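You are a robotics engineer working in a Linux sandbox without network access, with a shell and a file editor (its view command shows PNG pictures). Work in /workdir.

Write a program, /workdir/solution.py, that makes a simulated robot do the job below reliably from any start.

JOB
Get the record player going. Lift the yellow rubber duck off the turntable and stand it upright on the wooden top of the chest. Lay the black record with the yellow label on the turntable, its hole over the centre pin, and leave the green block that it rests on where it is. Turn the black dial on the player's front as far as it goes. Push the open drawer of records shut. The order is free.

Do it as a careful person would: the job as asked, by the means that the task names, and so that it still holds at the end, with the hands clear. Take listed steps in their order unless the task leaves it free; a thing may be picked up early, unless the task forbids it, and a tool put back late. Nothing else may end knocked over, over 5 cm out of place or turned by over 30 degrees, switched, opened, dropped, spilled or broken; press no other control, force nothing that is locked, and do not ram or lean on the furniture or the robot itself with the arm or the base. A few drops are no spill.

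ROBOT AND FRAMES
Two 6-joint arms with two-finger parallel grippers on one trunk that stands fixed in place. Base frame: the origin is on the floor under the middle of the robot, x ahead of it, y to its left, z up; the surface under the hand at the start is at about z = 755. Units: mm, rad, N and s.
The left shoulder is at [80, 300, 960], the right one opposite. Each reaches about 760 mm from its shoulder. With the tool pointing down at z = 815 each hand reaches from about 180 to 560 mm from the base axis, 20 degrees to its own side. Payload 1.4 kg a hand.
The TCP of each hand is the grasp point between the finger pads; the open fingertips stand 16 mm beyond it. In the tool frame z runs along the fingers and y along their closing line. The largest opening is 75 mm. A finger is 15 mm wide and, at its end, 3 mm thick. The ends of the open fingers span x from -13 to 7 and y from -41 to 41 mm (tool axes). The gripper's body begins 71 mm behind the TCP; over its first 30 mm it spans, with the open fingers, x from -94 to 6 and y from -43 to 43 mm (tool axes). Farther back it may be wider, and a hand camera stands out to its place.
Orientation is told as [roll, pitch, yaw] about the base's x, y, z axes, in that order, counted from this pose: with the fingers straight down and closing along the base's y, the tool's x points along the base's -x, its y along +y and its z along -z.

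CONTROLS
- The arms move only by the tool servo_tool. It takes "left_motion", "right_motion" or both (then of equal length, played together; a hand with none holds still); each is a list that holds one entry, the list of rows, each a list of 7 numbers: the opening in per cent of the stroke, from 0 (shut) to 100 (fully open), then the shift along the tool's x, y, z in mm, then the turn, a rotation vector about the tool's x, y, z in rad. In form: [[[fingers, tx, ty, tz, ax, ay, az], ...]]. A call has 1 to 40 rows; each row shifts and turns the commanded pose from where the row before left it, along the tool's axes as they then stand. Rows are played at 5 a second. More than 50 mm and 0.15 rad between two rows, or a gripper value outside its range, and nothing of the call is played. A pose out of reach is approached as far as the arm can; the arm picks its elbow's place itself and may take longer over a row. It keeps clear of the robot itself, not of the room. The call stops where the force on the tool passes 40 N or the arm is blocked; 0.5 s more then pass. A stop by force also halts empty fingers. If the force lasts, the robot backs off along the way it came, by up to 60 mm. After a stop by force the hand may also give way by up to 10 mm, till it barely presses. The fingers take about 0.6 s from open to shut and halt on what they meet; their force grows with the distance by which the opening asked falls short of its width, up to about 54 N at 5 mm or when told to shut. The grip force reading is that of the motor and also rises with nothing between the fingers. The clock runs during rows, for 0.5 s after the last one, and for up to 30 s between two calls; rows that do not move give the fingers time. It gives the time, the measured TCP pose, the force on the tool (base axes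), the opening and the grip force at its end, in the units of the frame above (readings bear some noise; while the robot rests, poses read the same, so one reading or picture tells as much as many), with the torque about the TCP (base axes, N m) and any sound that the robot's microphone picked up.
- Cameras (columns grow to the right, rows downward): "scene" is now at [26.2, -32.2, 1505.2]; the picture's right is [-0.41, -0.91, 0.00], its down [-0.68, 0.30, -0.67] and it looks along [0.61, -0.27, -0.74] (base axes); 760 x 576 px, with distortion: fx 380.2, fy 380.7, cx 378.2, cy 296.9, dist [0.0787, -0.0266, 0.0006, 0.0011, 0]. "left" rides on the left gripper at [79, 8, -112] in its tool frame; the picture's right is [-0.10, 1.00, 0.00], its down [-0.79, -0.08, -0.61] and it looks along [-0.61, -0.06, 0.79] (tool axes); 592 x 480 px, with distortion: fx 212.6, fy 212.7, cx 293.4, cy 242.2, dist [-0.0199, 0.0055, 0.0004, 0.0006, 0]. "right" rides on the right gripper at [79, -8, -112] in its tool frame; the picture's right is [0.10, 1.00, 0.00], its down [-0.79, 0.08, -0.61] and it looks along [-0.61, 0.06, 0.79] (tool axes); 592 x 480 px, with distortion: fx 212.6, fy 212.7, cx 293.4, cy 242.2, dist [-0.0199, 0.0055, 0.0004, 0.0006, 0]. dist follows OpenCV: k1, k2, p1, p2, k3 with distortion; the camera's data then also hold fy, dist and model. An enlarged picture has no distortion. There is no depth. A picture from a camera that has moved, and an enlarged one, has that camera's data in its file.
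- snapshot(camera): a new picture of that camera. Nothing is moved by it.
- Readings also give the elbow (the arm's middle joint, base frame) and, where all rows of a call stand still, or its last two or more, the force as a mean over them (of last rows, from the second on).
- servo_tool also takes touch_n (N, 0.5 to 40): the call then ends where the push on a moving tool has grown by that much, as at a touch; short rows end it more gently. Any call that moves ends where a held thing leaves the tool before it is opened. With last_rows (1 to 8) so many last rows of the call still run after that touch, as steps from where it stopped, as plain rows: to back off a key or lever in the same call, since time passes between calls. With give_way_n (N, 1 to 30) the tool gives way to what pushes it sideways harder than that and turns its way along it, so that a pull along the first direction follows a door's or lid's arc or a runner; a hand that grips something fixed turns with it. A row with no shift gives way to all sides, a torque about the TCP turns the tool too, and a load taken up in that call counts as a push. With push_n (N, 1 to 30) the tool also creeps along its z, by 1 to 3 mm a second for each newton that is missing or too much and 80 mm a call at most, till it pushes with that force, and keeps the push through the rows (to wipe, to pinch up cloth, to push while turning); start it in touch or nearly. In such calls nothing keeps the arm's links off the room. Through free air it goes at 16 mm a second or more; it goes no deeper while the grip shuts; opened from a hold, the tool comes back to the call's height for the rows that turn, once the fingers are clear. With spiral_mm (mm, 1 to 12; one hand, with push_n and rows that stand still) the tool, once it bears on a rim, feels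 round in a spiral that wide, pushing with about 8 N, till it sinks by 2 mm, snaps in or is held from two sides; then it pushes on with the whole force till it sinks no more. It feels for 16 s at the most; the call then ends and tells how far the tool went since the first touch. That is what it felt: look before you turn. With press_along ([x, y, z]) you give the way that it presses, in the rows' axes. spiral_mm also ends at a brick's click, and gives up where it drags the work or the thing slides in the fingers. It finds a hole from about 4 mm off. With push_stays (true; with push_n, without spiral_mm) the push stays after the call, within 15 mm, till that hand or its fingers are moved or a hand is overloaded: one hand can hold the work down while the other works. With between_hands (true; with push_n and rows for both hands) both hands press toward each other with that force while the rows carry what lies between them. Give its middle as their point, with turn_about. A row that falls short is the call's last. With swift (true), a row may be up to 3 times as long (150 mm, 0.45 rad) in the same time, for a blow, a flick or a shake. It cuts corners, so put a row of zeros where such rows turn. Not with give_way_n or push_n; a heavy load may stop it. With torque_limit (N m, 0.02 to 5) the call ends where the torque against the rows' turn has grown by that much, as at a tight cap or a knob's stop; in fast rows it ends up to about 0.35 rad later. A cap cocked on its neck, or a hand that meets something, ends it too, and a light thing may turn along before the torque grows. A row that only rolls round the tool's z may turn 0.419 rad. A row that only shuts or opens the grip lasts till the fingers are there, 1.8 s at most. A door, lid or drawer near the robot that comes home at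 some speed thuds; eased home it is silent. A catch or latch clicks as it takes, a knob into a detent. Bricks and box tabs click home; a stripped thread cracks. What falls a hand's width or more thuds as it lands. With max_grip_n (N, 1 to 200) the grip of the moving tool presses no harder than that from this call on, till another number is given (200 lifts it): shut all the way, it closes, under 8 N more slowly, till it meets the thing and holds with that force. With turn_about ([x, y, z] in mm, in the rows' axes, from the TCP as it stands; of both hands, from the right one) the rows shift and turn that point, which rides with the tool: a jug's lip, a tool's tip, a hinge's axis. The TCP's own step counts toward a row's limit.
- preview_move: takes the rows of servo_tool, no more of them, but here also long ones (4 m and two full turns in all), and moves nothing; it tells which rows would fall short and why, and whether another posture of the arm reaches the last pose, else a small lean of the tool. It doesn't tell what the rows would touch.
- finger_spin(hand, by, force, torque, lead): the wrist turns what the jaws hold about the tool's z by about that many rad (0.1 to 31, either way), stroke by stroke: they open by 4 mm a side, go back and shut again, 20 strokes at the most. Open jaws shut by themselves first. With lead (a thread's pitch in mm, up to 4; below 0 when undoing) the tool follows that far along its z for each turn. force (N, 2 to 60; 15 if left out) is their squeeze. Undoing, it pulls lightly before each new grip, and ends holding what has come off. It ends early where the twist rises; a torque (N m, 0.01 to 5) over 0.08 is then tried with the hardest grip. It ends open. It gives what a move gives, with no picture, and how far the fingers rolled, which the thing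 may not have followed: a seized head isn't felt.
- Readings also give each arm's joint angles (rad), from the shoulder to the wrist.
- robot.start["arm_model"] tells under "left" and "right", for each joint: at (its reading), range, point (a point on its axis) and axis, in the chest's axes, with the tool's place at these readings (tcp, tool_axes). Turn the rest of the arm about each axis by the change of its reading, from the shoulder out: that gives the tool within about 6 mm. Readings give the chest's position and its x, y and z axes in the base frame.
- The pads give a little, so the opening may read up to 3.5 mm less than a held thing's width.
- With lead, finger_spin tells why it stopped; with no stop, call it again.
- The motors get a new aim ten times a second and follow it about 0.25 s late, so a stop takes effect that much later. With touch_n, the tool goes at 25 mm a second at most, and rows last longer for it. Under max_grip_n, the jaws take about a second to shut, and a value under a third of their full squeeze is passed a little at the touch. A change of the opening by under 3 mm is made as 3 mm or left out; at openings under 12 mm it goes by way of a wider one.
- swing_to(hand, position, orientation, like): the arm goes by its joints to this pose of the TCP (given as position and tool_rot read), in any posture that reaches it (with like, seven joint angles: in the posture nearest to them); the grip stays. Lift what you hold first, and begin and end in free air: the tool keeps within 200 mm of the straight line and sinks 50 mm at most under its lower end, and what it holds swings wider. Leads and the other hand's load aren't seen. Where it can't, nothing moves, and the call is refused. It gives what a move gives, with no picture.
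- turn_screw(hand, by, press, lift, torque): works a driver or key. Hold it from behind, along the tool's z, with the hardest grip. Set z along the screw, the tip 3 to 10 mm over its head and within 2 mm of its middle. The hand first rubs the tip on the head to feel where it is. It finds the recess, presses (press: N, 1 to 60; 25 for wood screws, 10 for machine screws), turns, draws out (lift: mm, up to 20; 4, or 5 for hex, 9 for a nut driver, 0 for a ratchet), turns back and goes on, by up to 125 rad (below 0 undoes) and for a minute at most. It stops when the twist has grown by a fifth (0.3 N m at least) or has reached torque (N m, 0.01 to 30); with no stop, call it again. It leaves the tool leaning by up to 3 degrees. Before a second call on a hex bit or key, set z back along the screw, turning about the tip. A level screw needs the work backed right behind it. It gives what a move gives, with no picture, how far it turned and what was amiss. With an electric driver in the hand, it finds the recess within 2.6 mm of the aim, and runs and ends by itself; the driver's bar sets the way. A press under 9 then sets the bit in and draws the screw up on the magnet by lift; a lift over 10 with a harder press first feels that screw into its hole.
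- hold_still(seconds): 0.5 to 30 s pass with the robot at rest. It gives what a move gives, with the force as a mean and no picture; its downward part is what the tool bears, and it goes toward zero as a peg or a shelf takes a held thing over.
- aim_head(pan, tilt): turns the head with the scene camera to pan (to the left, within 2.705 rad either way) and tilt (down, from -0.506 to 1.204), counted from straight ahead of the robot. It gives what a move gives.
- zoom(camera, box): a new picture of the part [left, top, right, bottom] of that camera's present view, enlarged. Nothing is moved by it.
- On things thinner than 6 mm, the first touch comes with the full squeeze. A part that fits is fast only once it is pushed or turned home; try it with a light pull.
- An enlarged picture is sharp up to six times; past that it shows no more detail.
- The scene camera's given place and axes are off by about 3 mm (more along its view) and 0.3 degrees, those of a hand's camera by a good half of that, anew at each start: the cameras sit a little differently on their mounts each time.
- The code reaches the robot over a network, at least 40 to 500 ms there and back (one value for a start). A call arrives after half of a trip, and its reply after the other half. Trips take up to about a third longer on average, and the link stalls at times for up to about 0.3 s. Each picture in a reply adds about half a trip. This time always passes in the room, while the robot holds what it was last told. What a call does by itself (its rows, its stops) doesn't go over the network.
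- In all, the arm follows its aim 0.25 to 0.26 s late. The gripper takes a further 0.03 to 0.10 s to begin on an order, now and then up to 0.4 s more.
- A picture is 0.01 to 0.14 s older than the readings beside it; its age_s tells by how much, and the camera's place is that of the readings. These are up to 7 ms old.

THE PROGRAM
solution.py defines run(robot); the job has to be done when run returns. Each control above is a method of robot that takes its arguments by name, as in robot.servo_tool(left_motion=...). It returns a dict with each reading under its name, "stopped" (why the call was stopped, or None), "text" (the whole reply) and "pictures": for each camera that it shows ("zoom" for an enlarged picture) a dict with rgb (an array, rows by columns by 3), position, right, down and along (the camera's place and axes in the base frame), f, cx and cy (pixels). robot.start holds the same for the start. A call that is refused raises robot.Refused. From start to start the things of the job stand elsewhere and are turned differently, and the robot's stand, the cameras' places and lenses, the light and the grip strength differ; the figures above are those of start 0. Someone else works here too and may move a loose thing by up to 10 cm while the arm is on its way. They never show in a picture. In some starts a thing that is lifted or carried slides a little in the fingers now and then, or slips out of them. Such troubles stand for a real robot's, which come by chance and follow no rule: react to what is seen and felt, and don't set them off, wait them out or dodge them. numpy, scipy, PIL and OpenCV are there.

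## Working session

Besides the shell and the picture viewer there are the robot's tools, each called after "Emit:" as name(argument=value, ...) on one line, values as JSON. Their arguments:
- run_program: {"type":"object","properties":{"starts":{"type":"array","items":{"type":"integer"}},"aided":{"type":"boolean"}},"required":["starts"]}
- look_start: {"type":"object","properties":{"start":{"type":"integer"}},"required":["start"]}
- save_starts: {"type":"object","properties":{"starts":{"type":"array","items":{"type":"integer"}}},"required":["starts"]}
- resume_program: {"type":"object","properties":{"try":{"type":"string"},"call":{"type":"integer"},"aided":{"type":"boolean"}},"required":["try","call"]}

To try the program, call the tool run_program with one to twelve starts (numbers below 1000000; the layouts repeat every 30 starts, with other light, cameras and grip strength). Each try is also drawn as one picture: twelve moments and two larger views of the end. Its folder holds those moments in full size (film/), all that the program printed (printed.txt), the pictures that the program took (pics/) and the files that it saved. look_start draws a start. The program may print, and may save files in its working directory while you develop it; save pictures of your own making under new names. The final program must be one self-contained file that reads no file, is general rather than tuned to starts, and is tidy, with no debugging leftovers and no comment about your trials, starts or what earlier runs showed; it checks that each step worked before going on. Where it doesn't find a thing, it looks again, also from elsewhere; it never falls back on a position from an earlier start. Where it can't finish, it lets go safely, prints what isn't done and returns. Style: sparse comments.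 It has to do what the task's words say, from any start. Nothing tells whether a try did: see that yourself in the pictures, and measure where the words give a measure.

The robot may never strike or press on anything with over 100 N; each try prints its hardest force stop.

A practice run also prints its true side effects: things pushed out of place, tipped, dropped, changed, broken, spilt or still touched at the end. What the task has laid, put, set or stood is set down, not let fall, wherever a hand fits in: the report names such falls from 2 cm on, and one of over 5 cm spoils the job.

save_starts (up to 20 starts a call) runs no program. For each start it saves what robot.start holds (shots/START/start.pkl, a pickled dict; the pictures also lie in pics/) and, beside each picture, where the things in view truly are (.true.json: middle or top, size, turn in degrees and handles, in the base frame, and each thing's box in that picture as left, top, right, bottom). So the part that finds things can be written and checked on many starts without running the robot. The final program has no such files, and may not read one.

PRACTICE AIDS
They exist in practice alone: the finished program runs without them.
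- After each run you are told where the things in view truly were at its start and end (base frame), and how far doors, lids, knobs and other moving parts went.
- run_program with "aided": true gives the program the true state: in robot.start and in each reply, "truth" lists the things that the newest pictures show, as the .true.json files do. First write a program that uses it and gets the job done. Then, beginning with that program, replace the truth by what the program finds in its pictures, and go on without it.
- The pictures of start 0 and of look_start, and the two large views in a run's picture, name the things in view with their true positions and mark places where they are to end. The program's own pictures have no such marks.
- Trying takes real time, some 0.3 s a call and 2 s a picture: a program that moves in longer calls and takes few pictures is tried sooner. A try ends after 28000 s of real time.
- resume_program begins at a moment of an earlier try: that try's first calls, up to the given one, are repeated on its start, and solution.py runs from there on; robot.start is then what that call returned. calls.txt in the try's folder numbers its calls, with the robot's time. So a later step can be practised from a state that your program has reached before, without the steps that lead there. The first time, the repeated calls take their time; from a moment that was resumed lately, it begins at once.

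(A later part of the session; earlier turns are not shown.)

Emit:
run_program(starts=[200,201,202,203,204,205,206,207,208,209,210,211])

```text
start 200: the program ran to its end; ended at 274 s after 133 calls; force stops 0; side effects: none; picture: runs/030_start200/film.png
truly, at the start (base frame, mm): rubber duck middle [709.0, -110.0, 887.0], turned 50.0 degrees; music chest top top [652.0, -320.0, 766.0], turned -132.0 degrees; valse record middle [491.0, -322.0, 827.0], turned -42.0 degrees; turntable top [764.0, -111.0, 850.0], turned -132.0 degrees; record player dial middle [559.0, -120.0, 806.0], turned to 0.0 degrees (shut 0.0, open 60.0); records drawer middle [711.0, -82.0, 637.0], slid to 70.0 (shut 0.0, open 299.0); block of soap middle [491.0, -322.0, 796.0], turned -42.0 degrees; tone arm middle [682.0, -247.0, 880.0], turned to -13.6 degrees (shut -14.0, open 0.0); cards drawer middle [472.0, -448.0, 637.0], slid to 0.0 (shut 0.0, open 299.0); tone arm pivot middle [723.0, -283.0, 865.0], turned to 0.0 degrees (shut 0.0, open 36.0); record player middle [737.0, -141.0, 808.0], turned -132.0 degrees; tango record middle [611.0, -119.0, 601.0], turned -34.0 degrees; turntable middle [764.0, -111.0, 844.0], turned to -0.0 degrees (shut 0.0, open 360.0); record player cord middle [796.0, -387.0, 783.0]; maps drawer middle [472.0, -448.0, 485.0], slid to 0.0 (shut 0.0, open 299.0); record player plug middle [812.0, -466.0, 866.0], turned -132.0 degrees
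truly, at the end (base frame, mm): rubber duck middle [627.0, -454.0, 803.0], turned 11.0 degrees; music chest top top [652.0, -320.0, 766.0], turned -132.0 degrees; valse record middle [765.0, -112.0, 851.0], turned 121.0 degrees; turntable top [764.0, -111.0, 850.0], turned -37.0 degrees; record player dial middle [559.0, -120.0, 806.0], turned to 60.0 degrees (shut 0.0, open 60.0); records drawer middle [763.0, -129.0, 637.0], slid to -0.0 (shut 0.0, open 299.0); block of soap middle [491.0, -322.0, 796.0], turned -42.0 degrees; cards drawer middle [472.0, -448.0, 637.0], slid to 0.0 (shut 0.0, open 299.0); record player plug middle [812.0, -466.0, 866.0], turned -132.0 degrees; tone arm pivot middle [723.0, -283.0, 865.0], turned to 0.0 degrees (shut 0.0, open 36.0); tone arm middle [682.0, -247.0, 880.0], turned to -13.7 degrees (shut -14.0, open 0.0); record player cord middle [796.0, -387.0, 783.0]
truly, parts that move: record player dial turns from 0 (shut) to 60 (open) degrees: 0 at the start, 0 to 60 on the way, 60 at the end; records drawer slides from 0 (shut) to 299 (open) mm: 70 at the start, 0 to 70 on the way, -0 at the end; tone arm turns from -14 (shut) to 0 (open) degrees: -13.6 at the start, -13.7 to -13.6 on the way, -13.7 at the end; cards drawer slides from 0 (shut) to 299 (open) mm: 0 at the start, 0 to 0 on the way, 0 at the end; tone arm pivot turns from 0 (shut) to 36 (open) degrees: 0 at the start, 0 to 0 on the way, 0 at the end; turntable turns from 0 (shut) to 360 (open) degrees: -0 at the start, -1.8 to 2397 on the way, 2397 at the end; maps drawer slides from 0 (shut) to 299 (open) mm: 0 at the start, 0 to 0 on the way, 0 at the end; candles drawer slides from 0 (shut) to 299 (open) mm: 0 at the start, 0 to 0 on the way, 0 at the end
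Done.

start 201: the program ran to its end; ended at 287 s after 111 calls; force stops 0; side effects: none; picture: runs/030_start201/film.png
truly, at the start (base frame, mm): rubber duck middle [560.0, -553.0, 888.0], turned -4.0 degrees; music chest top top [321.0, -667.0, 766.0], turned -174.0 degrees; valse record middle [199.0, -562.0, 827.0], turned -84.0 degrees; turntable top [544.0, -585.0, 850.0], turned -174.0 degrees; record player dial middle [384.0, -456.0, 806.0], turned to 0.0 degrees (shut 0.0, open 60.0); records drawer middle [523.0, -528.0, 637.0], slid to 70.0 (shut 0.0, open 299.0); block of soap middle [199.0, -562.0, 796.0], turned -84.0 degrees; tone arm middle [392.0, -631.0, 867.0], turned to 0.0 degrees (shut -14.0, open 0.0); tone arm pivot middle [399.0, -686.0, 865.0], turned to -0.0 degrees (shut 0.0, open 36.0); cards drawer middle [101.0, -644.0, 637.0], slid to 0.0 (shut 0.0, open 299.0); record player cord middle [385.0, -813.0, 783.0]; record player plug middle [344.0, -882.0, 866.0], turned -174.0 degrees; record player middle [504.0, -589.0, 808.0], turned -174.0 degrees; turntable middle [544.0, -585.0, 844.0], turned to -0.0 degrees (shut 0.0, open 360.0); tango record middle [424.0, -489.0, 601.0], turned -76.0 degrees; maps drawer middle [101.0, -644.0, 485.0], slid to 0.0 (shut 0.0, open 299.0)
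truly, at the end (base frame, mm): rubber duck middle [224.0, -763.0, 803.0], turned -14.0 degrees; music chest top top [321.0, -667.0, 766.0], turned -174.0 degrees; valse record middle [544.0, -585.0, 851.0], turned 57.0 degrees; turntable top [544.0, -585.0, 850.0], turned 24.0 degrees; record player dial middle [384.0, -456.0, 806.0], turned to 60.0 degrees (shut 0.0, open 60.0); records drawer middle [531.0, -597.0, 637.0], slid to -0.0 (shut 0.0, open 299.0)
truly, parts that move: record player dial turns from 0 (shut) to 60 (open) degrees: 0 at the start, 0 to 60 on the way, 60 at the end; records drawer slides from 0 (shut) to 299 (open) mm: 70 at the start, -0 to 70 on the way, -0 at the end; tone arm turns from -14 (shut) to 0 (open) degrees: 0 at the start, 0 to 0 on the way, 0 at the end; tone arm pivot turns from 0 (shut) to 36 (open) degrees: -0 at the start, -0 to -0 on the way, 0 at the end; cards drawer slides from 0 (shut) to 299 (open) mm: 0 at the start, 0 to 0 on the way, 0 at the end; turntable turns from 0 (shut) to 360 (open) degrees: -0 at the start, -1.8 to 2825.5 on the way, 2825.5 at the end; maps drawer slides from 0 (shut) to 299 (open) mm: 0 at the start, 0 to 0 on the way, 0 at the end; candles drawer slides from 0 (shut) to 299 (open) mm: 0 at the start, 0 to 0 on the way, 0 at the end
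Done.

start 202: the program ran to its end; ended at 239 s after 112 calls; force stops 0; side effects: none; picture: runs/030_start202/film.png
truly, at the start (base frame, mm): rubber duck middle [736.0, -123.0, 881.0], turned 138.0 degrees; music chest top top [639.0, -277.0, 759.0], turned -136.0 degrees; valse record middle [478.0, -267.0, 820.0], turned -46.0 degrees; turntable top [765.0, -76.0, 843.0], turned -136.0 degrees; record player dial middle [560.0, -71.0, 799.0], turned to 0.0 degrees (shut 0.0, open 60.0); records drawer middle [714.0, -43.0, 631.0], slid to 70.0 (shut 0.0, open 299.0); block of soap middle [478.0, -267.0, 789.0], turned -46.0 degrees; cards drawer middle [450.0, -392.0, 631.0], slid to 0.0 (shut 0.0, open 299.0); tone arm middle [674.0, -205.0, 874.0], turned to -13.6 degrees (shut -14.0, open 0.0); tone arm pivot middle [712.0, -244.0, 858.0], turned to 0.0 degrees (shut 0.0, open 36.0); record player cord middle [778.0, -353.0, 776.0]; record player middle [736.0, -104.0, 802.0], turned -136.0 degrees; record player plug middle [788.0, -433.0, 859.0], turned -136.0 degrees; maps drawer middle [450.0, -392.0, 479.0], slid to 0.0 (shut 0.0, open 299.0); tango record middle [612.0, -73.0, 595.0], turned -38.0 degrees; turntable middle [765.0, -76.0, 838.0], turned to -0.0 degrees (shut 0.0, open 360.0)
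truly, at the end (base frame, mm): rubber duck middle [660.0, -415.0, 797.0], turned 138.0 degrees; music chest top top [639.0, -277.0, 759.0], turned -136.0 degrees; valse record middle [766.0, -76.0, 844.0], turned -174.0 degrees; turntable top [765.0, -76.0, 843.0], turned 73.0 degrees; record player dial middle [560.0, -71.0, 799.0], turned to 60.0 degrees (shut 0.0, open 60.0); records drawer middle [763.0, -93.0, 631.0], slid to -0.0 (shut 0.0, open 299.0); block of soap middle [478.0, -267.0, 789.0], turned -46.0 degrees; record player plug middle [788.0, -433.0, 859.0], turned -136.0 degrees; cards drawer middle [450.0, -392.0, 631.0], slid to 0.0 (shut 0.0, open 299.0); tone arm pivot middle [712.0, -244.0, 858.0], turned to 0.0 degrees (shut 0.0, open 36.0); record player cord middle [778.0, -353.0, 776.0]; tone arm middle [674.0, -205.0, 874.0], turned to -13.7 degrees (shut -14.0, open 0.0)
truly, parts that move: record player dial turns from 0 (shut) to 60 (open) degrees: 0 at the start, 0 to 60 on the way, 60 at the end; records drawer slides from 0 (shut) to 299 (open) mm: 70 at the start, 0 to 70 on the way, -0 at the end; cards drawer slides from 0 (shut) to 299 (open) mm: 0 at the start, 0 to 0 on the way, 0 at the end; tone arm turns from -14 (shut) to 0 (open) degrees: -13.6 at the start, -13.7 to -13.6 on the way, -13.7 at the end; tone arm pivot turns from 0 (shut) to 36 (open) degrees: 0 at the start, 0 to 0 on the way, 0 at the end; maps drawer slides from 0 (shut) to 299 (open) mm: 0 at the start, 0 to 0 on the way, 0 at the end; turntable turns from 0 (shut) to 360 (open) degrees: -0 at the start, -0.2 to 2194.1 on the way, 2194.1 at the end; candles drawer slides from 0 (shut) to 299 (open) mm: 0 at the start, 0 to 0 on the way, 0 at the end
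Done.

start 203: the program ran to its end; ended at 391 s after 163 calls; force stops 0; side effects: none; picture: runs/030_start203/film.png
truly, at the start (base frame, mm): rubber duck middle [719.0, -113.0, 873.0], turned 127.0 degrees; music chest top top [621.0, -285.0, 752.0], turned -134.0 degrees; valse record middle [460.0, -282.0, 812.0], turned -44.0 degrees; turntable top [740.0, -80.0, 835.0], turned -134.0 degrees; record player dial middle [535.0, -82.0, 791.0], turned to 0.0 degrees (shut 0.0, open 60.0); records drawer middle [688.0, -49.0, 623.0], slid to 70.0 (shut 0.0, open 299.0); block of soap middle [460.0, -282.0, 781.0], turned -44.0 degrees; tone arm middle [654.0, -213.0, 866.0], turned to -13.6 degrees (shut -14.0, open 0.0); cards drawer middle [437.0, -407.0, 623.0], slid to 0.0 (shut 0.0, open 299.0); tone arm pivot middle [693.0, -251.0, 850.0], turned to 0.0 degrees (shut 0.0, open 36.0); record player middle [712.0, -109.0, 794.0], turned -134.0 degrees; record player cord middle [763.0, -356.0, 768.0]; turntable middle [740.0, -80.0, 830.0], turned to -0.0 degrees (shut 0.0, open 360.0); tango record middle [587.0, -83.0, 587.0], turned -36.0 degrees; maps drawer middle [437.0, -407.0, 471.0], slid to 0.0 (shut 0.0, open 299.0); java record middle [722.0, -216.0, 587.0], turned 152.0 degrees
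truly, at the end (base frame, mm): rubber duck middle [620.0, -437.0, 789.0], turned 169.0 degrees; music chest top top [621.0, -285.0, 752.0], turned -134.0 degrees; valse record middle [741.0, -80.0, 836.0], turned -167.0 degrees; turntable top [740.0, -80.0, 835.0], turned 123.0 degrees; record player dial middle [535.0, -82.0, 791.0], turned to 60.0 degrees (shut 0.0, open 60.0); records drawer middle [738.0, -98.0, 623.0], slid to -0.0 (shut 0.0, open 299.0); tone arm middle [654.0, -213.0, 866.0], turned to -13.7 degrees (shut -14.0, open 0.0); tone arm pivot middle [693.0, -251.0, 850.0], turned to 0.0 degrees (shut 0.0, open 36.0)
truly, parts that move: record player dial turns from 0 (shut) to 60 (open) degrees: 0 at the start, 0 to 60 on the way, 60 at the end; records drawer slides from 0 (shut) to 299 (open) mm: 70 at the start, -0 to 70 on the way, -0 at the end; tone arm turns from -14 (shut) to 0 (open) degrees: -13.6 at the start, -13.7 to -13.6 on the way, -13.7 at the end; cards drawer slides from 0 (shut) to 299 (open) mm: 0 at the start, 0 to 0 on the way, 0 at the end; tone arm pivot turns from 0 (shut) to 36 (open) degrees: 0 at the start, 0 to 0 on the way, 0 at the end; turntable turns from 0 (shut) to 360 (open) degrees: -0 at the start, -47.1 to 2568.8 on the way, 2568.8 at the end; maps drawer slides from 0 (shut) to 299 (open) mm: 0 at the start, 0 to 0 on the way, 0 at the end; candles drawer slides from 0 (shut) to 299 (open) mm: 0 at the start, 0 to 0 on the way, 0 at the end
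Hitch: the hand has lost its load.
Done.

start 204: the program ran to its end; ended at 401 s after 146 calls; force stops 0; side effects: none; picture: runs/030_start204/film.png
truly, at the start (base frame, mm): rubber duck middle [730.0, -187.0, 878.0], turned 48.0 degrees; valse record middle [451.0, -395.0, 817.0], turned -51.0 degrees; turntable top [754.0, -230.0, 840.0], turned -141.0 degrees; record player dial middle [549.0, -207.0, 796.0], turned to 0.0 degrees (shut 0.0, open 60.0); records drawer middle [706.0, -192.0, 628.0], slid to 70.0 (shut 0.0, open 299.0); block of soap middle [451.0, -395.0, 786.0], turned -51.0 degrees; tone arm middle [651.0, -351.0, 870.0], turned to -13.6 degrees (shut -14.0, open 0.0); cards drawer middle [412.0, -517.0, 628.0], slid to 0.0 (shut 0.0, open 299.0); record player middle [722.0, -255.0, 798.0], turned -141.0 degrees; turntable middle [754.0, -230.0, 835.0], turned to -0.0 degrees (shut 0.0, open 360.0); tango record middle [601.0, -214.0, 591.0], turned -43.0 degrees; record player cord middle [742.0, -507.0, 773.0]; java record middle [719.0, -363.0, 591.0], turned 145.0 degrees; record player plug middle [745.0, -588.0, 856.0], turned -141.0 degrees
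truly, at the end (base frame, mm): rubber duck middle [592.0, -574.0, 794.0], turned 146.0 degrees; music chest top top [610.0, -419.0, 756.0], turned -141.0 degrees; valse record middle [754.0, -230.0, 841.0], turned 106.0 degrees; turntable top [754.0, -230.0, 840.0], turned 100.0 degrees; record player dial middle [549.0, -207.0, 796.0], turned to 60.0 degrees (shut 0.0, open 60.0); records drawer middle [749.0, -247.0, 628.0], slid to -0.0 (shut 0.0, open 299.0)
truly, parts that move: record player dial turns from 0 (shut) to 60 (open) degrees: 0 at the start, 0 to 60 on the way, 60 at the end; records drawer slides from 0 (shut) to 299 (open) mm: 70 at the start, 0 to 70 on the way, -0 at the end; tone arm turns from -14 (shut) to 0 (open) degrees: -13.6 at the start, -13.7 to -13.6 on the way, -13.7 at the end; cards drawer slides from 0 (shut) to 299 (open) mm: 0 at the start, 0 to 0 on the way, 0 at the end; turntable turns from 0 (shut) to 360 (open) degrees: -0 at the start, -104.3 to 2549.6 on the way, 2549.6 at the end; tone arm pivot turns from 0 (shut) to 36 (open) degrees: 0 at the start, 0 to 0 on the way, 0 at the end; candles drawer slides from 0 (shut) to 299 (open) mm: 0 at the start, 0 to 0 on the way, 0 at the end; maps drawer slides from 0 (shut) to 299 (open) mm: 0 at the start, 0 to 0 on the way, 0 at the end
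Done.

start 205: the program ran to its end; ended at 238 s after 117 calls; force stops 0; side effects: none; picture: runs/030_start205/film.png
truly, at the start (base frame, mm): rubber duck middle [719.0, -94.0, 889.0], turned -120.0 degrees; music chest top top [631.0, -261.0, 767.0], turned -129.0 degrees; valse record middle [470.0, -271.0, 828.0], turned -39.0 degrees; turntable top [732.0, -46.0, 851.0], turned -129.0 degrees; record player dial middle [527.0, -66.0, 807.0], turned to 0.0 degrees (shut 0.0, open 60.0); records drawer middle [677.0, -20.0, 639.0], slid to 70.0 (shut 0.0, open 299.0); block of soap middle [470.0, -271.0, 797.0], turned -39.0 degrees; cards drawer middle [457.0, -398.0, 639.0], slid to 0.0 (shut 0.0, open 299.0); tone arm middle [657.0, -186.0, 881.0], turned to -13.6 degrees (shut -14.0, open 0.0); tone arm pivot middle [699.0, -220.0, 866.0], turned to 0.0 degrees (shut 0.0, open 36.0); record player middle [706.0, -77.0, 809.0], turned -129.0 degrees; record player cord middle [778.0, -320.0, 784.0]; record player plug middle [798.0, -398.0, 867.0], turned -129.0 degrees; tango record middle [579.0, -62.0, 602.0], turned -31.0 degrees; maps drawer middle [457.0, -398.0, 487.0], slid to 0.0 (shut 0.0, open 299.0); turntable middle [732.0, -46.0, 846.0], turned to -0.0 degrees (shut 0.0, open 360.0)
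truly, at the end (base frame, mm): rubber duck middle [643.0, -401.0, 805.0], turned -125.0 degrees; music chest top top [631.0, -261.0, 767.0], turned -129.0 degrees; valse record middle [732.0, -46.0, 852.0], turned -100.0 degrees; turntable top [732.0, -46.0, 851.0], turned 156.0 degrees; record player dial middle [527.0, -66.0, 807.0], turned to 60.0 degrees (shut 0.0, open 60.0); records drawer middle [731.0, -64.0, 639.0], slid to -0.0 (shut 0.0, open 299.0); tone arm middle [657.0, -186.0, 882.0], turned to -13.7 degrees (shut -14.0, open 0.0); tone arm pivot middle [699.0, -220.0, 866.0], turned to 0.0 degrees (shut 0.0, open 36.0); turntable middle [732.0, -46.0, 846.0], turned to 5114.8 degrees (shut 0.0, open 360.0); block of soap middle [470.0, -271.0, 797.0], turned -39.0 degrees; record player middle [706.0, -77.0, 809.0], turned -129.0 degrees
truly, parts that move: record player dial turns from 0 (shut) to 60 (open) degrees: 0 at the start, 0 to 60 on the way, 60 at the end; records drawer slides from 0 (shut) to 299 (open) mm: 70 at the start, -0 to 70 on the way, -0 at the end; cards drawer slides from 0 (shut) to 299 (open) mm: 0 at the start, 0 to 0 on the way, 0 at the end; tone arm turns from -14 (shut) to 0 (open) degrees: -13.6 at the start, -13.7 to -13.6 on the way, -13.7 at the end; tone arm pivot turns from 0 (shut) to 36 (open) degrees: 0 at the start, 0 to 0 on the way, 0 at the end; maps drawer slides from 0 (shut) to 299 (open) mm: 0 at the start, 0 to 0 on the way, 0 at the end; turntable turns from 0 (shut) to 360 (open) degrees: -0 at the start, -4.7 to 5114.8 on the way, 5114.8 at the end; candles drawer slides from 0 (shut) to 299 (open) mm: 0 at the start, 0 to 0 on the way, 0 at the end
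Done.

start 206: the program ran to its end; ended at 319 s after 142 calls; force stops 0; side effects: none; picture: runs/030_start206/film.png
truly, at the start (base frame, mm): rubber duck middle [711.0, -88.0, 876.0], turned 101.0 degrees; valse record middle [452.0, -332.0, 815.0], turned -44.0 degrees; turntable top [730.0, -127.0, 838.0], turned -134.0 degrees; record player dial middle [524.0, -132.0, 794.0], turned to 0.0 degrees (shut 0.0, open 60.0); records drawer middle [678.0, -97.0, 626.0], slid to 70.0 (shut 0.0, open 299.0); block of soap middle [452.0, -332.0, 784.0], turned -44.0 degrees; tone arm middle [645.0, -261.0, 868.0], turned to -13.6 degrees (shut -14.0, open 0.0); tone arm pivot middle [685.0, -298.0, 853.0], turned to 0.0 degrees (shut 0.0, open 36.0); cards drawer middle [430.0, -458.0, 626.0], slid to 0.0 (shut 0.0, open 299.0); record player middle [702.0, -156.0, 796.0], turned -134.0 degrees; turntable middle [730.0, -127.0, 833.0], turned to -0.0 degrees (shut 0.0, open 360.0); tango record middle [576.0, -132.0, 589.0], turned -36.0 degrees; java record middle [713.0, -264.0, 589.0], turned 152.0 degrees; maps drawer middle [430.0, -458.0, 474.0], slid to 0.0 (shut 0.0, open 299.0)
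truly, at the end (base frame, mm): rubber duck middle [636.0, -462.0, 792.0], turned 177.0 degrees; music chest top top [613.0, -334.0, 754.0], turned -134.0 degrees; valse record middle [731.0, -127.0, 839.0], turned -159.0 degrees; turntable top [730.0, -127.0, 838.0], turned 152.0 degrees; record player dial middle [524.0, -132.0, 794.0], turned to 60.0 degrees (shut 0.0, open 60.0); records drawer middle [728.0, -145.0, 626.0], slid to -0.0 (shut 0.0, open 299.0); block of soap middle [452.0, -332.0, 784.0], turned -44.0 degrees; cards drawer middle [430.0, -458.0, 626.0], slid to 0.0 (shut 0.0, open 299.0); tone arm middle [645.0, -261.0, 869.0], turned to -13.7 degrees (shut -14.0, open 0.0); tone arm pivot middle [685.0, -298.0, 853.0], turned to 0.0 degrees (shut 0.0, open 36.0); record player plug middle [769.0, -483.0, 854.0], turned -134.0 degrees; maps drawer middle [430.0, -458.0, 474.0], slid to 0.0 (shut 0.0, open 299.0); record player cord middle [756.0, -403.0, 771.0]
truly, parts that move: record player dial turns from 0 (shut) to 60 (open) degrees: 0 at the start, 0 to 60 on the way, 60 at the end; records drawer slides from 0 (shut) to 299 (open) mm: 70 at the start, -0 to 70 on the way, -0 at the end; tone arm turns from -14 (shut) to 0 (open) degrees: -13.6 at the start, -13.7 to -13.6 on the way, -13.7 at the end; tone arm pivot turns from 0 (shut) to 36 (open) degrees: 0 at the start, 0 to 0 on the way, 0 at the end; cards drawer slides from 0 (shut) to 299 (open) mm: 0 at the start, 0 to 0 on the way, 0 at the end; turntable turns from 0 (shut) to 360 (open) degrees: -0 at the start, -59.3 to 2250.2 on the way, 2250.2 at the end; maps drawer slides from 0 (shut) to 299 (open) mm: 0 at the start, 0 to 0 on the way, 0 at the end; candles drawer slides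 from 0 (shut) to 299 (open) mm: 0 at the start, 0 to 0 on the way, 0 at the end
Done.

start 207: the simulator could not run this start; take another

start 208: the program ran to its end; ended at 4 s after 2 calls; force stops 0; side effects: none; picture: runs/030_start208/film.png
truly, at the start (base frame, mm): rubber duck middle [749.0, -84.0, 874.0], turned -16.0 degrees; music chest top top [631.0, -254.0, 752.0], turned -134.0 degrees; valse record middle [470.0, -250.0, 813.0], turned -44.0 degrees; turntable top [750.0, -48.0, 836.0], turned -134.0 degrees; record player dial middle [544.0, -51.0, 792.0], turned to 0.0 degrees (shut 0.0, open 60.0); records drawer middle [698.0, -17.0, 624.0], slid to 70.0 (shut 0.0, open 299.0); block of soap middle [470.0, -250.0, 782.0], turned -44.0 degrees; cards drawer middle [447.0, -376.0, 624.0], slid to 0.0 (shut 0.0, open 299.0); tone arm middle [663.0, -181.0, 867.0], turned to -13.6 degrees (shut -14.0, open 0.0); tone arm pivot middle [703.0, -219.0, 851.0], turned to 0.0 degrees (shut 0.0, open 36.0); record player cord middle [773.0, -325.0, 769.0]; record player plug middle [786.0, -404.0, 852.0], turned -134.0 degrees; record player middle [722.0, -77.0, 795.0], turned -134.0 degrees; maps drawer middle [447.0, -376.0, 472.0], slid to 0.0 (shut 0.0, open 299.0); tango record middle [596.0, -51.0, 588.0], turned -36.0 degrees; turntable middle [750.0, -48.0, 831.0], turned to 0.0 degrees (shut 0.0, open 360.0)
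truly, at the end (base frame, mm): rubber duck middle [749.0, -84.0, 874.0], turned -16.0 degrees; music chest top top [631.0, -254.0, 752.0], turned -134.0 degrees; valse record middle [470.0, -250.0, 813.0], turned -44.0 degrees; turntable top [750.0, -48.0, 836.0], turned -134.0 degrees; record player dial middle [544.0, -51.0, 792.0], turned to 0.0 degrees (shut 0.0, open 60.0); records drawer middle [698.0, -17.0, 624.0], slid to 70.0 (shut 0.0, open 299.0); block of soap middle [470.0, -250.0, 782.0], turned -44.0 degrees; cards drawer middle [447.0, -376.0, 624.0], slid to 0.0 (shut 0.0, open 299.0); tone arm middle [663.0, -181.0, 867.0], turned to -13.6 degrees (shut -14.0, open 0.0); tone arm pivot middle [703.0, -219.0, 851.0], turned to 0.0 degrees (shut 0.0, open 36.0); record player cord middle [773.0, -325.0, 769.0]; record player plug middle [786.0, -404.0, 852.0], turned -134.0 degrees; record player middle [722.0, -77.0, 795.0], turned -134.0 degrees; maps drawer middle [447.0, -376.0, 472.0], slid to 0.0 (shut 0.0, open 299.0); tango record middle [596.0, -51.0, 588.0], turned -36.0 degrees; turntable middle [750.0, -48.0, 831.0], turned to 0.0 degrees (shut 0.0, open 360.0)
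truly, parts that move: record player dial turns from 0 (shut) to 60 (open) degrees: 0 at the start, 0 to 0 on the way, 0 at the end; records drawer slides from 0 (shut) to 299 (open) mm: 70 at the start, 70 to 70 on the way, 70 at the end; cards drawer slides from 0 (shut) to 299 (open) mm: 0 at the start, 0 to 0 on the way, 0 at the end; tone arm turns from -14 (shut) to 0 (open) degrees: -13.6 at the start, -13.6 to -13.6 on the way, -13.6 at the end; tone arm pivot turns from 0 (shut) to 36 (open) degrees: 0 at the start, 0 to 0 on the way, 0 at the end; maps drawer slides from 0 (shut) to 299 (open) mm: 0 at the start, 0 to 0 on the way, 0 at the end; turntable turns from 0 (shut) to 360 (open) degrees: 0 at the start, 0 to 0 on the way, 0 at the end
Stopped: the left arm was short of its pose.
Not done: the drawer is not shut; the duck is not stood on the chest; the record is not on the pin; the dial is not at its stop.

start 209: the program ran to its end; ended at 274 s after 110 calls; force stops 0; side effects: none; picture: runs/030_start209/film.png
truly, at the start (base frame, mm): rubber duck middle [463.0, -604.0, 872.0], turned 96.0 degrees; music chest top top [256.0, -710.0, 751.0], turned -178.0 degrees; valse record middle [143.0, -595.0, 811.0], turned -88.0 degrees; record player dial middle [335.0, -504.0, 790.0], turned to 0.0 degrees (shut 0.0, open 60.0); records drawer middle [468.0, -587.0, 622.0], slid to 70.0 (shut 0.0, open 299.0); block of soap middle [143.0, -595.0, 780.0], turned -88.0 degrees; tone arm middle [330.0, -681.0, 865.0], turned to -13.6 degrees (shut -14.0, open 0.0); tone arm pivot middle [332.0, -735.0, 849.0], turned to 0.0 degrees (shut 0.0, open 36.0); record player middle [444.0, -647.0, 793.0], turned -178.0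 degrees; turntable middle [484.0, -645.0, 829.0], turned to 0.0 degrees (shut 0.0, open 360.0); record player plug middle [262.0, -926.0, 850.0], turned -178.0 degrees; record player cord middle [308.0, -860.0, 767.0]; cards drawer middle [39.0, -669.0, 622.0], slid to 0.0 (shut 0.0, open 299.0)
truly, at the end (base frame, mm): rubber duck middle [182.0, -824.0, 788.0], turned 116.0 degrees; music chest top top [256.0, -710.0, 751.0], turned -178.0 degrees; valse record middle [485.0, -645.0, 835.0], turned 118.0 degrees; turntable top [484.0, -645.0, 834.0], turned 84.0 degrees; records drawer middle [470.0, -657.0, 622.0], slid to -0.0 (shut 0.0, open 299.0)
truly, parts that move: record player dial turns from 0 (shut) to 60 (open) degrees: 0 at the start, 0 to 60 on the way, 60 at the end; records drawer slides from 0 (shut) to 299 (open) mm: 70 at the start, -0 to 70 on the way, -0 at the end; tone arm turns from -14 (shut) to 0 (open) degrees: -13.6 at the start, -13.7 to -13.6 on the way, -13.7 at the end; tone arm pivot turns from 0 (shut) to 36 (open) degrees: 0 at the start, 0 to 0 on the way, 0 at the end; turntable turns from 0 (shut) to 360 (open) degrees: 0 at the start, -0.5 to 0 on the way, -0.5 at the end; cards drawer slides from 0 (shut) to 299 (open) mm: 0 at the start, 0 to 0 on the way, 0 at the end; turntable turns from 0 (shut) to 360 (open) degrees: 0 at the start, -0.6 to 2515.2 on the way, 2515.2 at the end; candles drawer slides from 0 (shut) to 299 (open) mm: 0 at the start, 0 to 0 on the way, 0 at the end
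Done.

start 210: the program ran to its end; ended at 272 s after 142 calls; force stops 0; side effects: rubber duck was dragged, not carried; picture: runs/030_start210/film.png
truly, at the start (base frame, mm): rubber duck middle [789.0, -113.0, 876.0], turned 90.0 degrees; music chest top top [692.0, -283.0, 755.0], turned -129.0 degrees; valse record middle [531.0, -294.0, 816.0], turned -39.0 degrees; turntable top [794.0, -69.0, 839.0], turned -129.0 degrees; record player dial middle [589.0, -88.0, 795.0], turned to 0.0 degrees (shut 0.0, open 60.0); records drawer middle [739.0, -42.0, 626.0], slid to 70.0 (shut 0.0, open 299.0); block of soap middle [531.0, -294.0, 785.0], turned -39.0 degrees; cards drawer middle [519.0, -420.0, 626.0], slid to 0.0 (shut 0.0, open 299.0); tone arm middle [719.0, -208.0, 869.0], turned to -13.6 degrees (shut -14.0, open 0.0); tone arm pivot middle [761.0, -243.0, 854.0], turned to 0.0 degrees (shut 0.0, open 36.0); record player middle [768.0, -100.0, 797.0], turned -129.0 degrees; tango record middle [641.0, -85.0, 590.0], turned -31.0 degrees; maps drawer middle [519.0, -420.0, 474.0], slid to 0.0 (shut 0.0, open 299.0)
truly, at the end (base frame, mm): rubber duck middle [749.0, -70.0, 876.0], turned 7.0 degrees; music chest top top [692.0, -283.0, 755.0], turned -129.0 degrees; valse record middle [531.0, -294.0, 816.0], turned -39.0 degrees; turntable top [794.0, -69.0, 839.0], turned 148.0 degrees; record player dial middle [589.0, -88.0, 795.0], turned to 0.0 degrees (shut 0.0, open 60.0); records drawer middle [793.0, -87.0, 626.0], slid to -0.0 (shut 0.0, open 299.0); tone arm middle [719.0, -208.0, 869.0], turned to -13.7 degrees (shut -14.0, open 0.0)
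truly, parts that move: record player dial turns from 0 (shut) to 60 (open) degrees: 0 at the start, 0 to 0 on the way, 0 at the end; records drawer slides from 0 (shut) to 299 (open) mm: 70 at the start, 0 to 70 on the way, -0 at the end; cards drawer slides from 0 (shut) to 299 (open) mm: 0 at the start, 0 to 0 on the way, 0 at the end; tone arm turns from -14 (shut) to 0 (open) degrees: -13.6 at the start, -13.7 to -13.6 on the way, -13.7 at the end; tone arm pivot turns from 0 (shut) to 36 (open) degrees: 0 at the start, 0 to 0 on the way, 0 at the end; maps drawer slides from 0 (shut) to 299 (open) mm: 0 at the start, 0 to 0 on the way, 0 at the end; turntable turns from 0 (shut) to 360 (open) degrees: 0 at the start, -1.3 to 85.4 on the way, 82.8 at the end; candles drawer slides from 0 (shut) to 299 (open) mm: 0 at the start, 0 to 0 on the way, 0 at the end
Hitch: the right hand did not get to its place.
Hitch: the right hand did not get to its place.
Hitch: the right hand did not get to its place.
Hitch: the right hand did not get to its place.
Hitch: the right hand did not get to its place.
Not done: the duck is not stood on the chest; the record is not on the pin; the dial is not at its stop.

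start 211: the program ran to its end; ended at 254 s after 122 calls; force stops 0; side effects: none; picture: runs/030_start211/film.png
truly, at the start (base frame, mm): rubber duck middle [726.0, -78.0, 874.0], turned -13.0 degrees; music chest top top [634.0, -245.0, 752.0], turned -134.0 degrees; valse record middle [473.0, -241.0, 813.0], turned -44.0 degrees; turntable top [754.0, -40.0, 836.0], turned -134.0 degrees; record player dial middle [548.0, -42.0, 792.0], turned to 0.0 degrees (shut 0.0, open 60.0); records drawer middle [702.0, -8.0, 624.0], slid to 70.0 (shut 0.0, open 299.0); block of soap middle [473.0, -241.0, 782.0], turned -44.0 degrees; cards drawer middle [450.0, -366.0, 624.0], slid to 0.0 (shut 0.0, open 299.0); tone arm middle [667.0, -172.0, 866.0], turned to -13.6 degrees (shut -14.0, open 0.0); tone arm pivot middle [706.0, -210.0, 851.0], turned to 0.0 degrees (shut 0.0, open 36.0); record player cord middle [776.0, -316.0, 769.0]; record player plug middle [789.0, -396.0, 852.0], turned -134.0 degrees; record player middle [726.0, -68.0, 794.0], turned -134.0 degrees; maps drawer middle [450.0, -366.0, 472.0], slid to 0.0 (shut 0.0, open 299.0); tango record middle [600.0, -42.0, 587.0], turned -36.0 degrees; turntable middle [754.0, -40.0, 831.0], turned to -0.0 degrees (shut 0.0, open 360.0)
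truly, at the end (base frame, mm): rubber duck middle [600.0, -396.0, 790.0], turned -14.0 degrees; music chest top top [634.0, -245.0, 752.0], turned -134.0 degrees; valse record middle [754.0, -39.0, 837.0], turned -165.0 degrees; turntable top [754.0, -40.0, 836.0], turned 172.0 degrees; record player dial middle [548.0, -41.0, 792.0], turned to 60.0 degrees (shut 0.0, open 60.0); records drawer middle [752.0, -57.0, 624.0], slid to -0.0 (shut 0.0, open 299.0); tone arm middle [667.0, -172.0, 867.0], turned to -13.7 degrees (shut -14.0, open 0.0); tone arm pivot middle [706.0, -210.0, 851.0], turned to 0.0 degrees (shut 0.0, open 36.0)
truly, parts that move: record player dial turns from 0 (shut) to 60 (open) degrees: 0 at the start, 0 to 60 on the way, 60 at the end; records drawer slides from 0 (shut) to 299 (open) mm: 70 at the start, 0 to 70 on the way, -0 at the end; cards drawer slides from 0 (shut) to 299 (open) mm: 0 at the start, 0 to 0 on the way, 0 at the end; tone arm turns from -14 (shut) to 0 (open) degrees: -13.6 at the start, -13.7 to -13.6 on the way, -13.7 at the end; tone arm pivot turns from 0 (shut) to 36 (open) degrees: 0 at the start, 0 to 0 on the way, 0 at the end; maps drawer slides from 0 (shut) to 299 (open) mm: 0 at the start, 0 to 0 on the way, 0 at the end; turntable turns from 0 (shut) to 360 (open) degrees: -0 at the start, -0.8 to 2314.1 on the way, 2314.1 at the end; candles drawer slides from 0 (shut) to 299 (open) mm: 0 at the start, 0 to 0 on the way, 0 at the end
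Done.
```

```bash
cd /workdir; cat runs/030_start208/calls.txt; cat runs/030_start208/printed.txt; echo; cat runs/030_start210/printed.txt; cat runs/030_start210/calls.txt | cut -c1-250 | tail -60
```

```text
1 2.6 s servo_tool
2 3.5 s swing_to
Stopped: the left arm was short of its pose.
Not done: the drawer is not shut; the duck is not stood on the chest; the record is not on the pin; the dial is not at its stop.

Hitch: the right hand did not get to its place.
Hitch: the right hand did not get to its place.
Hitch: the right hand did not get to its place.
Hitch: the right hand did not get to its place.
Hitch: the right hand did not get to its place.
Not done: the duck is not stood on the chest; the record is not on the pin; the dial is not at its stop.
83 172.0 s servo_tool
84 172.9 s swing_to
85 175.0 s servo_tool
86 179.2 s servo_tool
87 179.3 s snapshot
88 179.7 s zoom
89 180.7 s zoom
90 182.0 s zoom
91 186.1 s servo_tool
92 190.0 s servo_tool
93 190.2 s snapshot
94 192.8 s servo_tool
95 193.0 s snapshot
96 197.6 s servo_tool
97 198.7 s servo_tool
98 199.8 s servo_tool
99 200.9 s servo_tool
100 201.8 s servo_tool
101 202.7 s swing_to
102 204.8 s servo_tool
103 208.8 s servo_tool
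104 209.0 s snapshot
105 209.3 s zoom
106 210.3 s zoom
107 211.7 s zoom
108 215.8 s servo_tool
109 219.7 s servo_tool
110 220.0 s snapshot
111 222.6 s servo_tool
112 223.5 s servo_tool
113 223.6 s snapshot
114 227.8 s servo_tool
115 228.7 s servo_tool
116 229.6 s servo_tool
117 230.5 s servo_tool
118 231.4 s servo_tool
119 232.3 s swing_to
120 234.2 s servo_tool
121 238.3 s servo_tool
122 238.4 s snapshot
123 238.8 s zoom
124 239.8 s zoom
125 241.1 s zoom
126 245.0 s servo_tool
127 248.8 s servo_tool
128 249.0 s snapshot
129 251.3 s servo_tool
130 251.5 s snapshot
131 256.1 s servo_tool
132 257.2 s servo_tool
133 258.3 s servo_tool
134 259.4 s servo_tool
135 260.4 s servo_tool
136 261.4 s swing_to
137 264.7 s servo_tool
138 268.8 s servo_tool
139 268.9 s snapshot
140 269.2 s zoom
141 270.2 s zoom
142 271.4 s zoom
```

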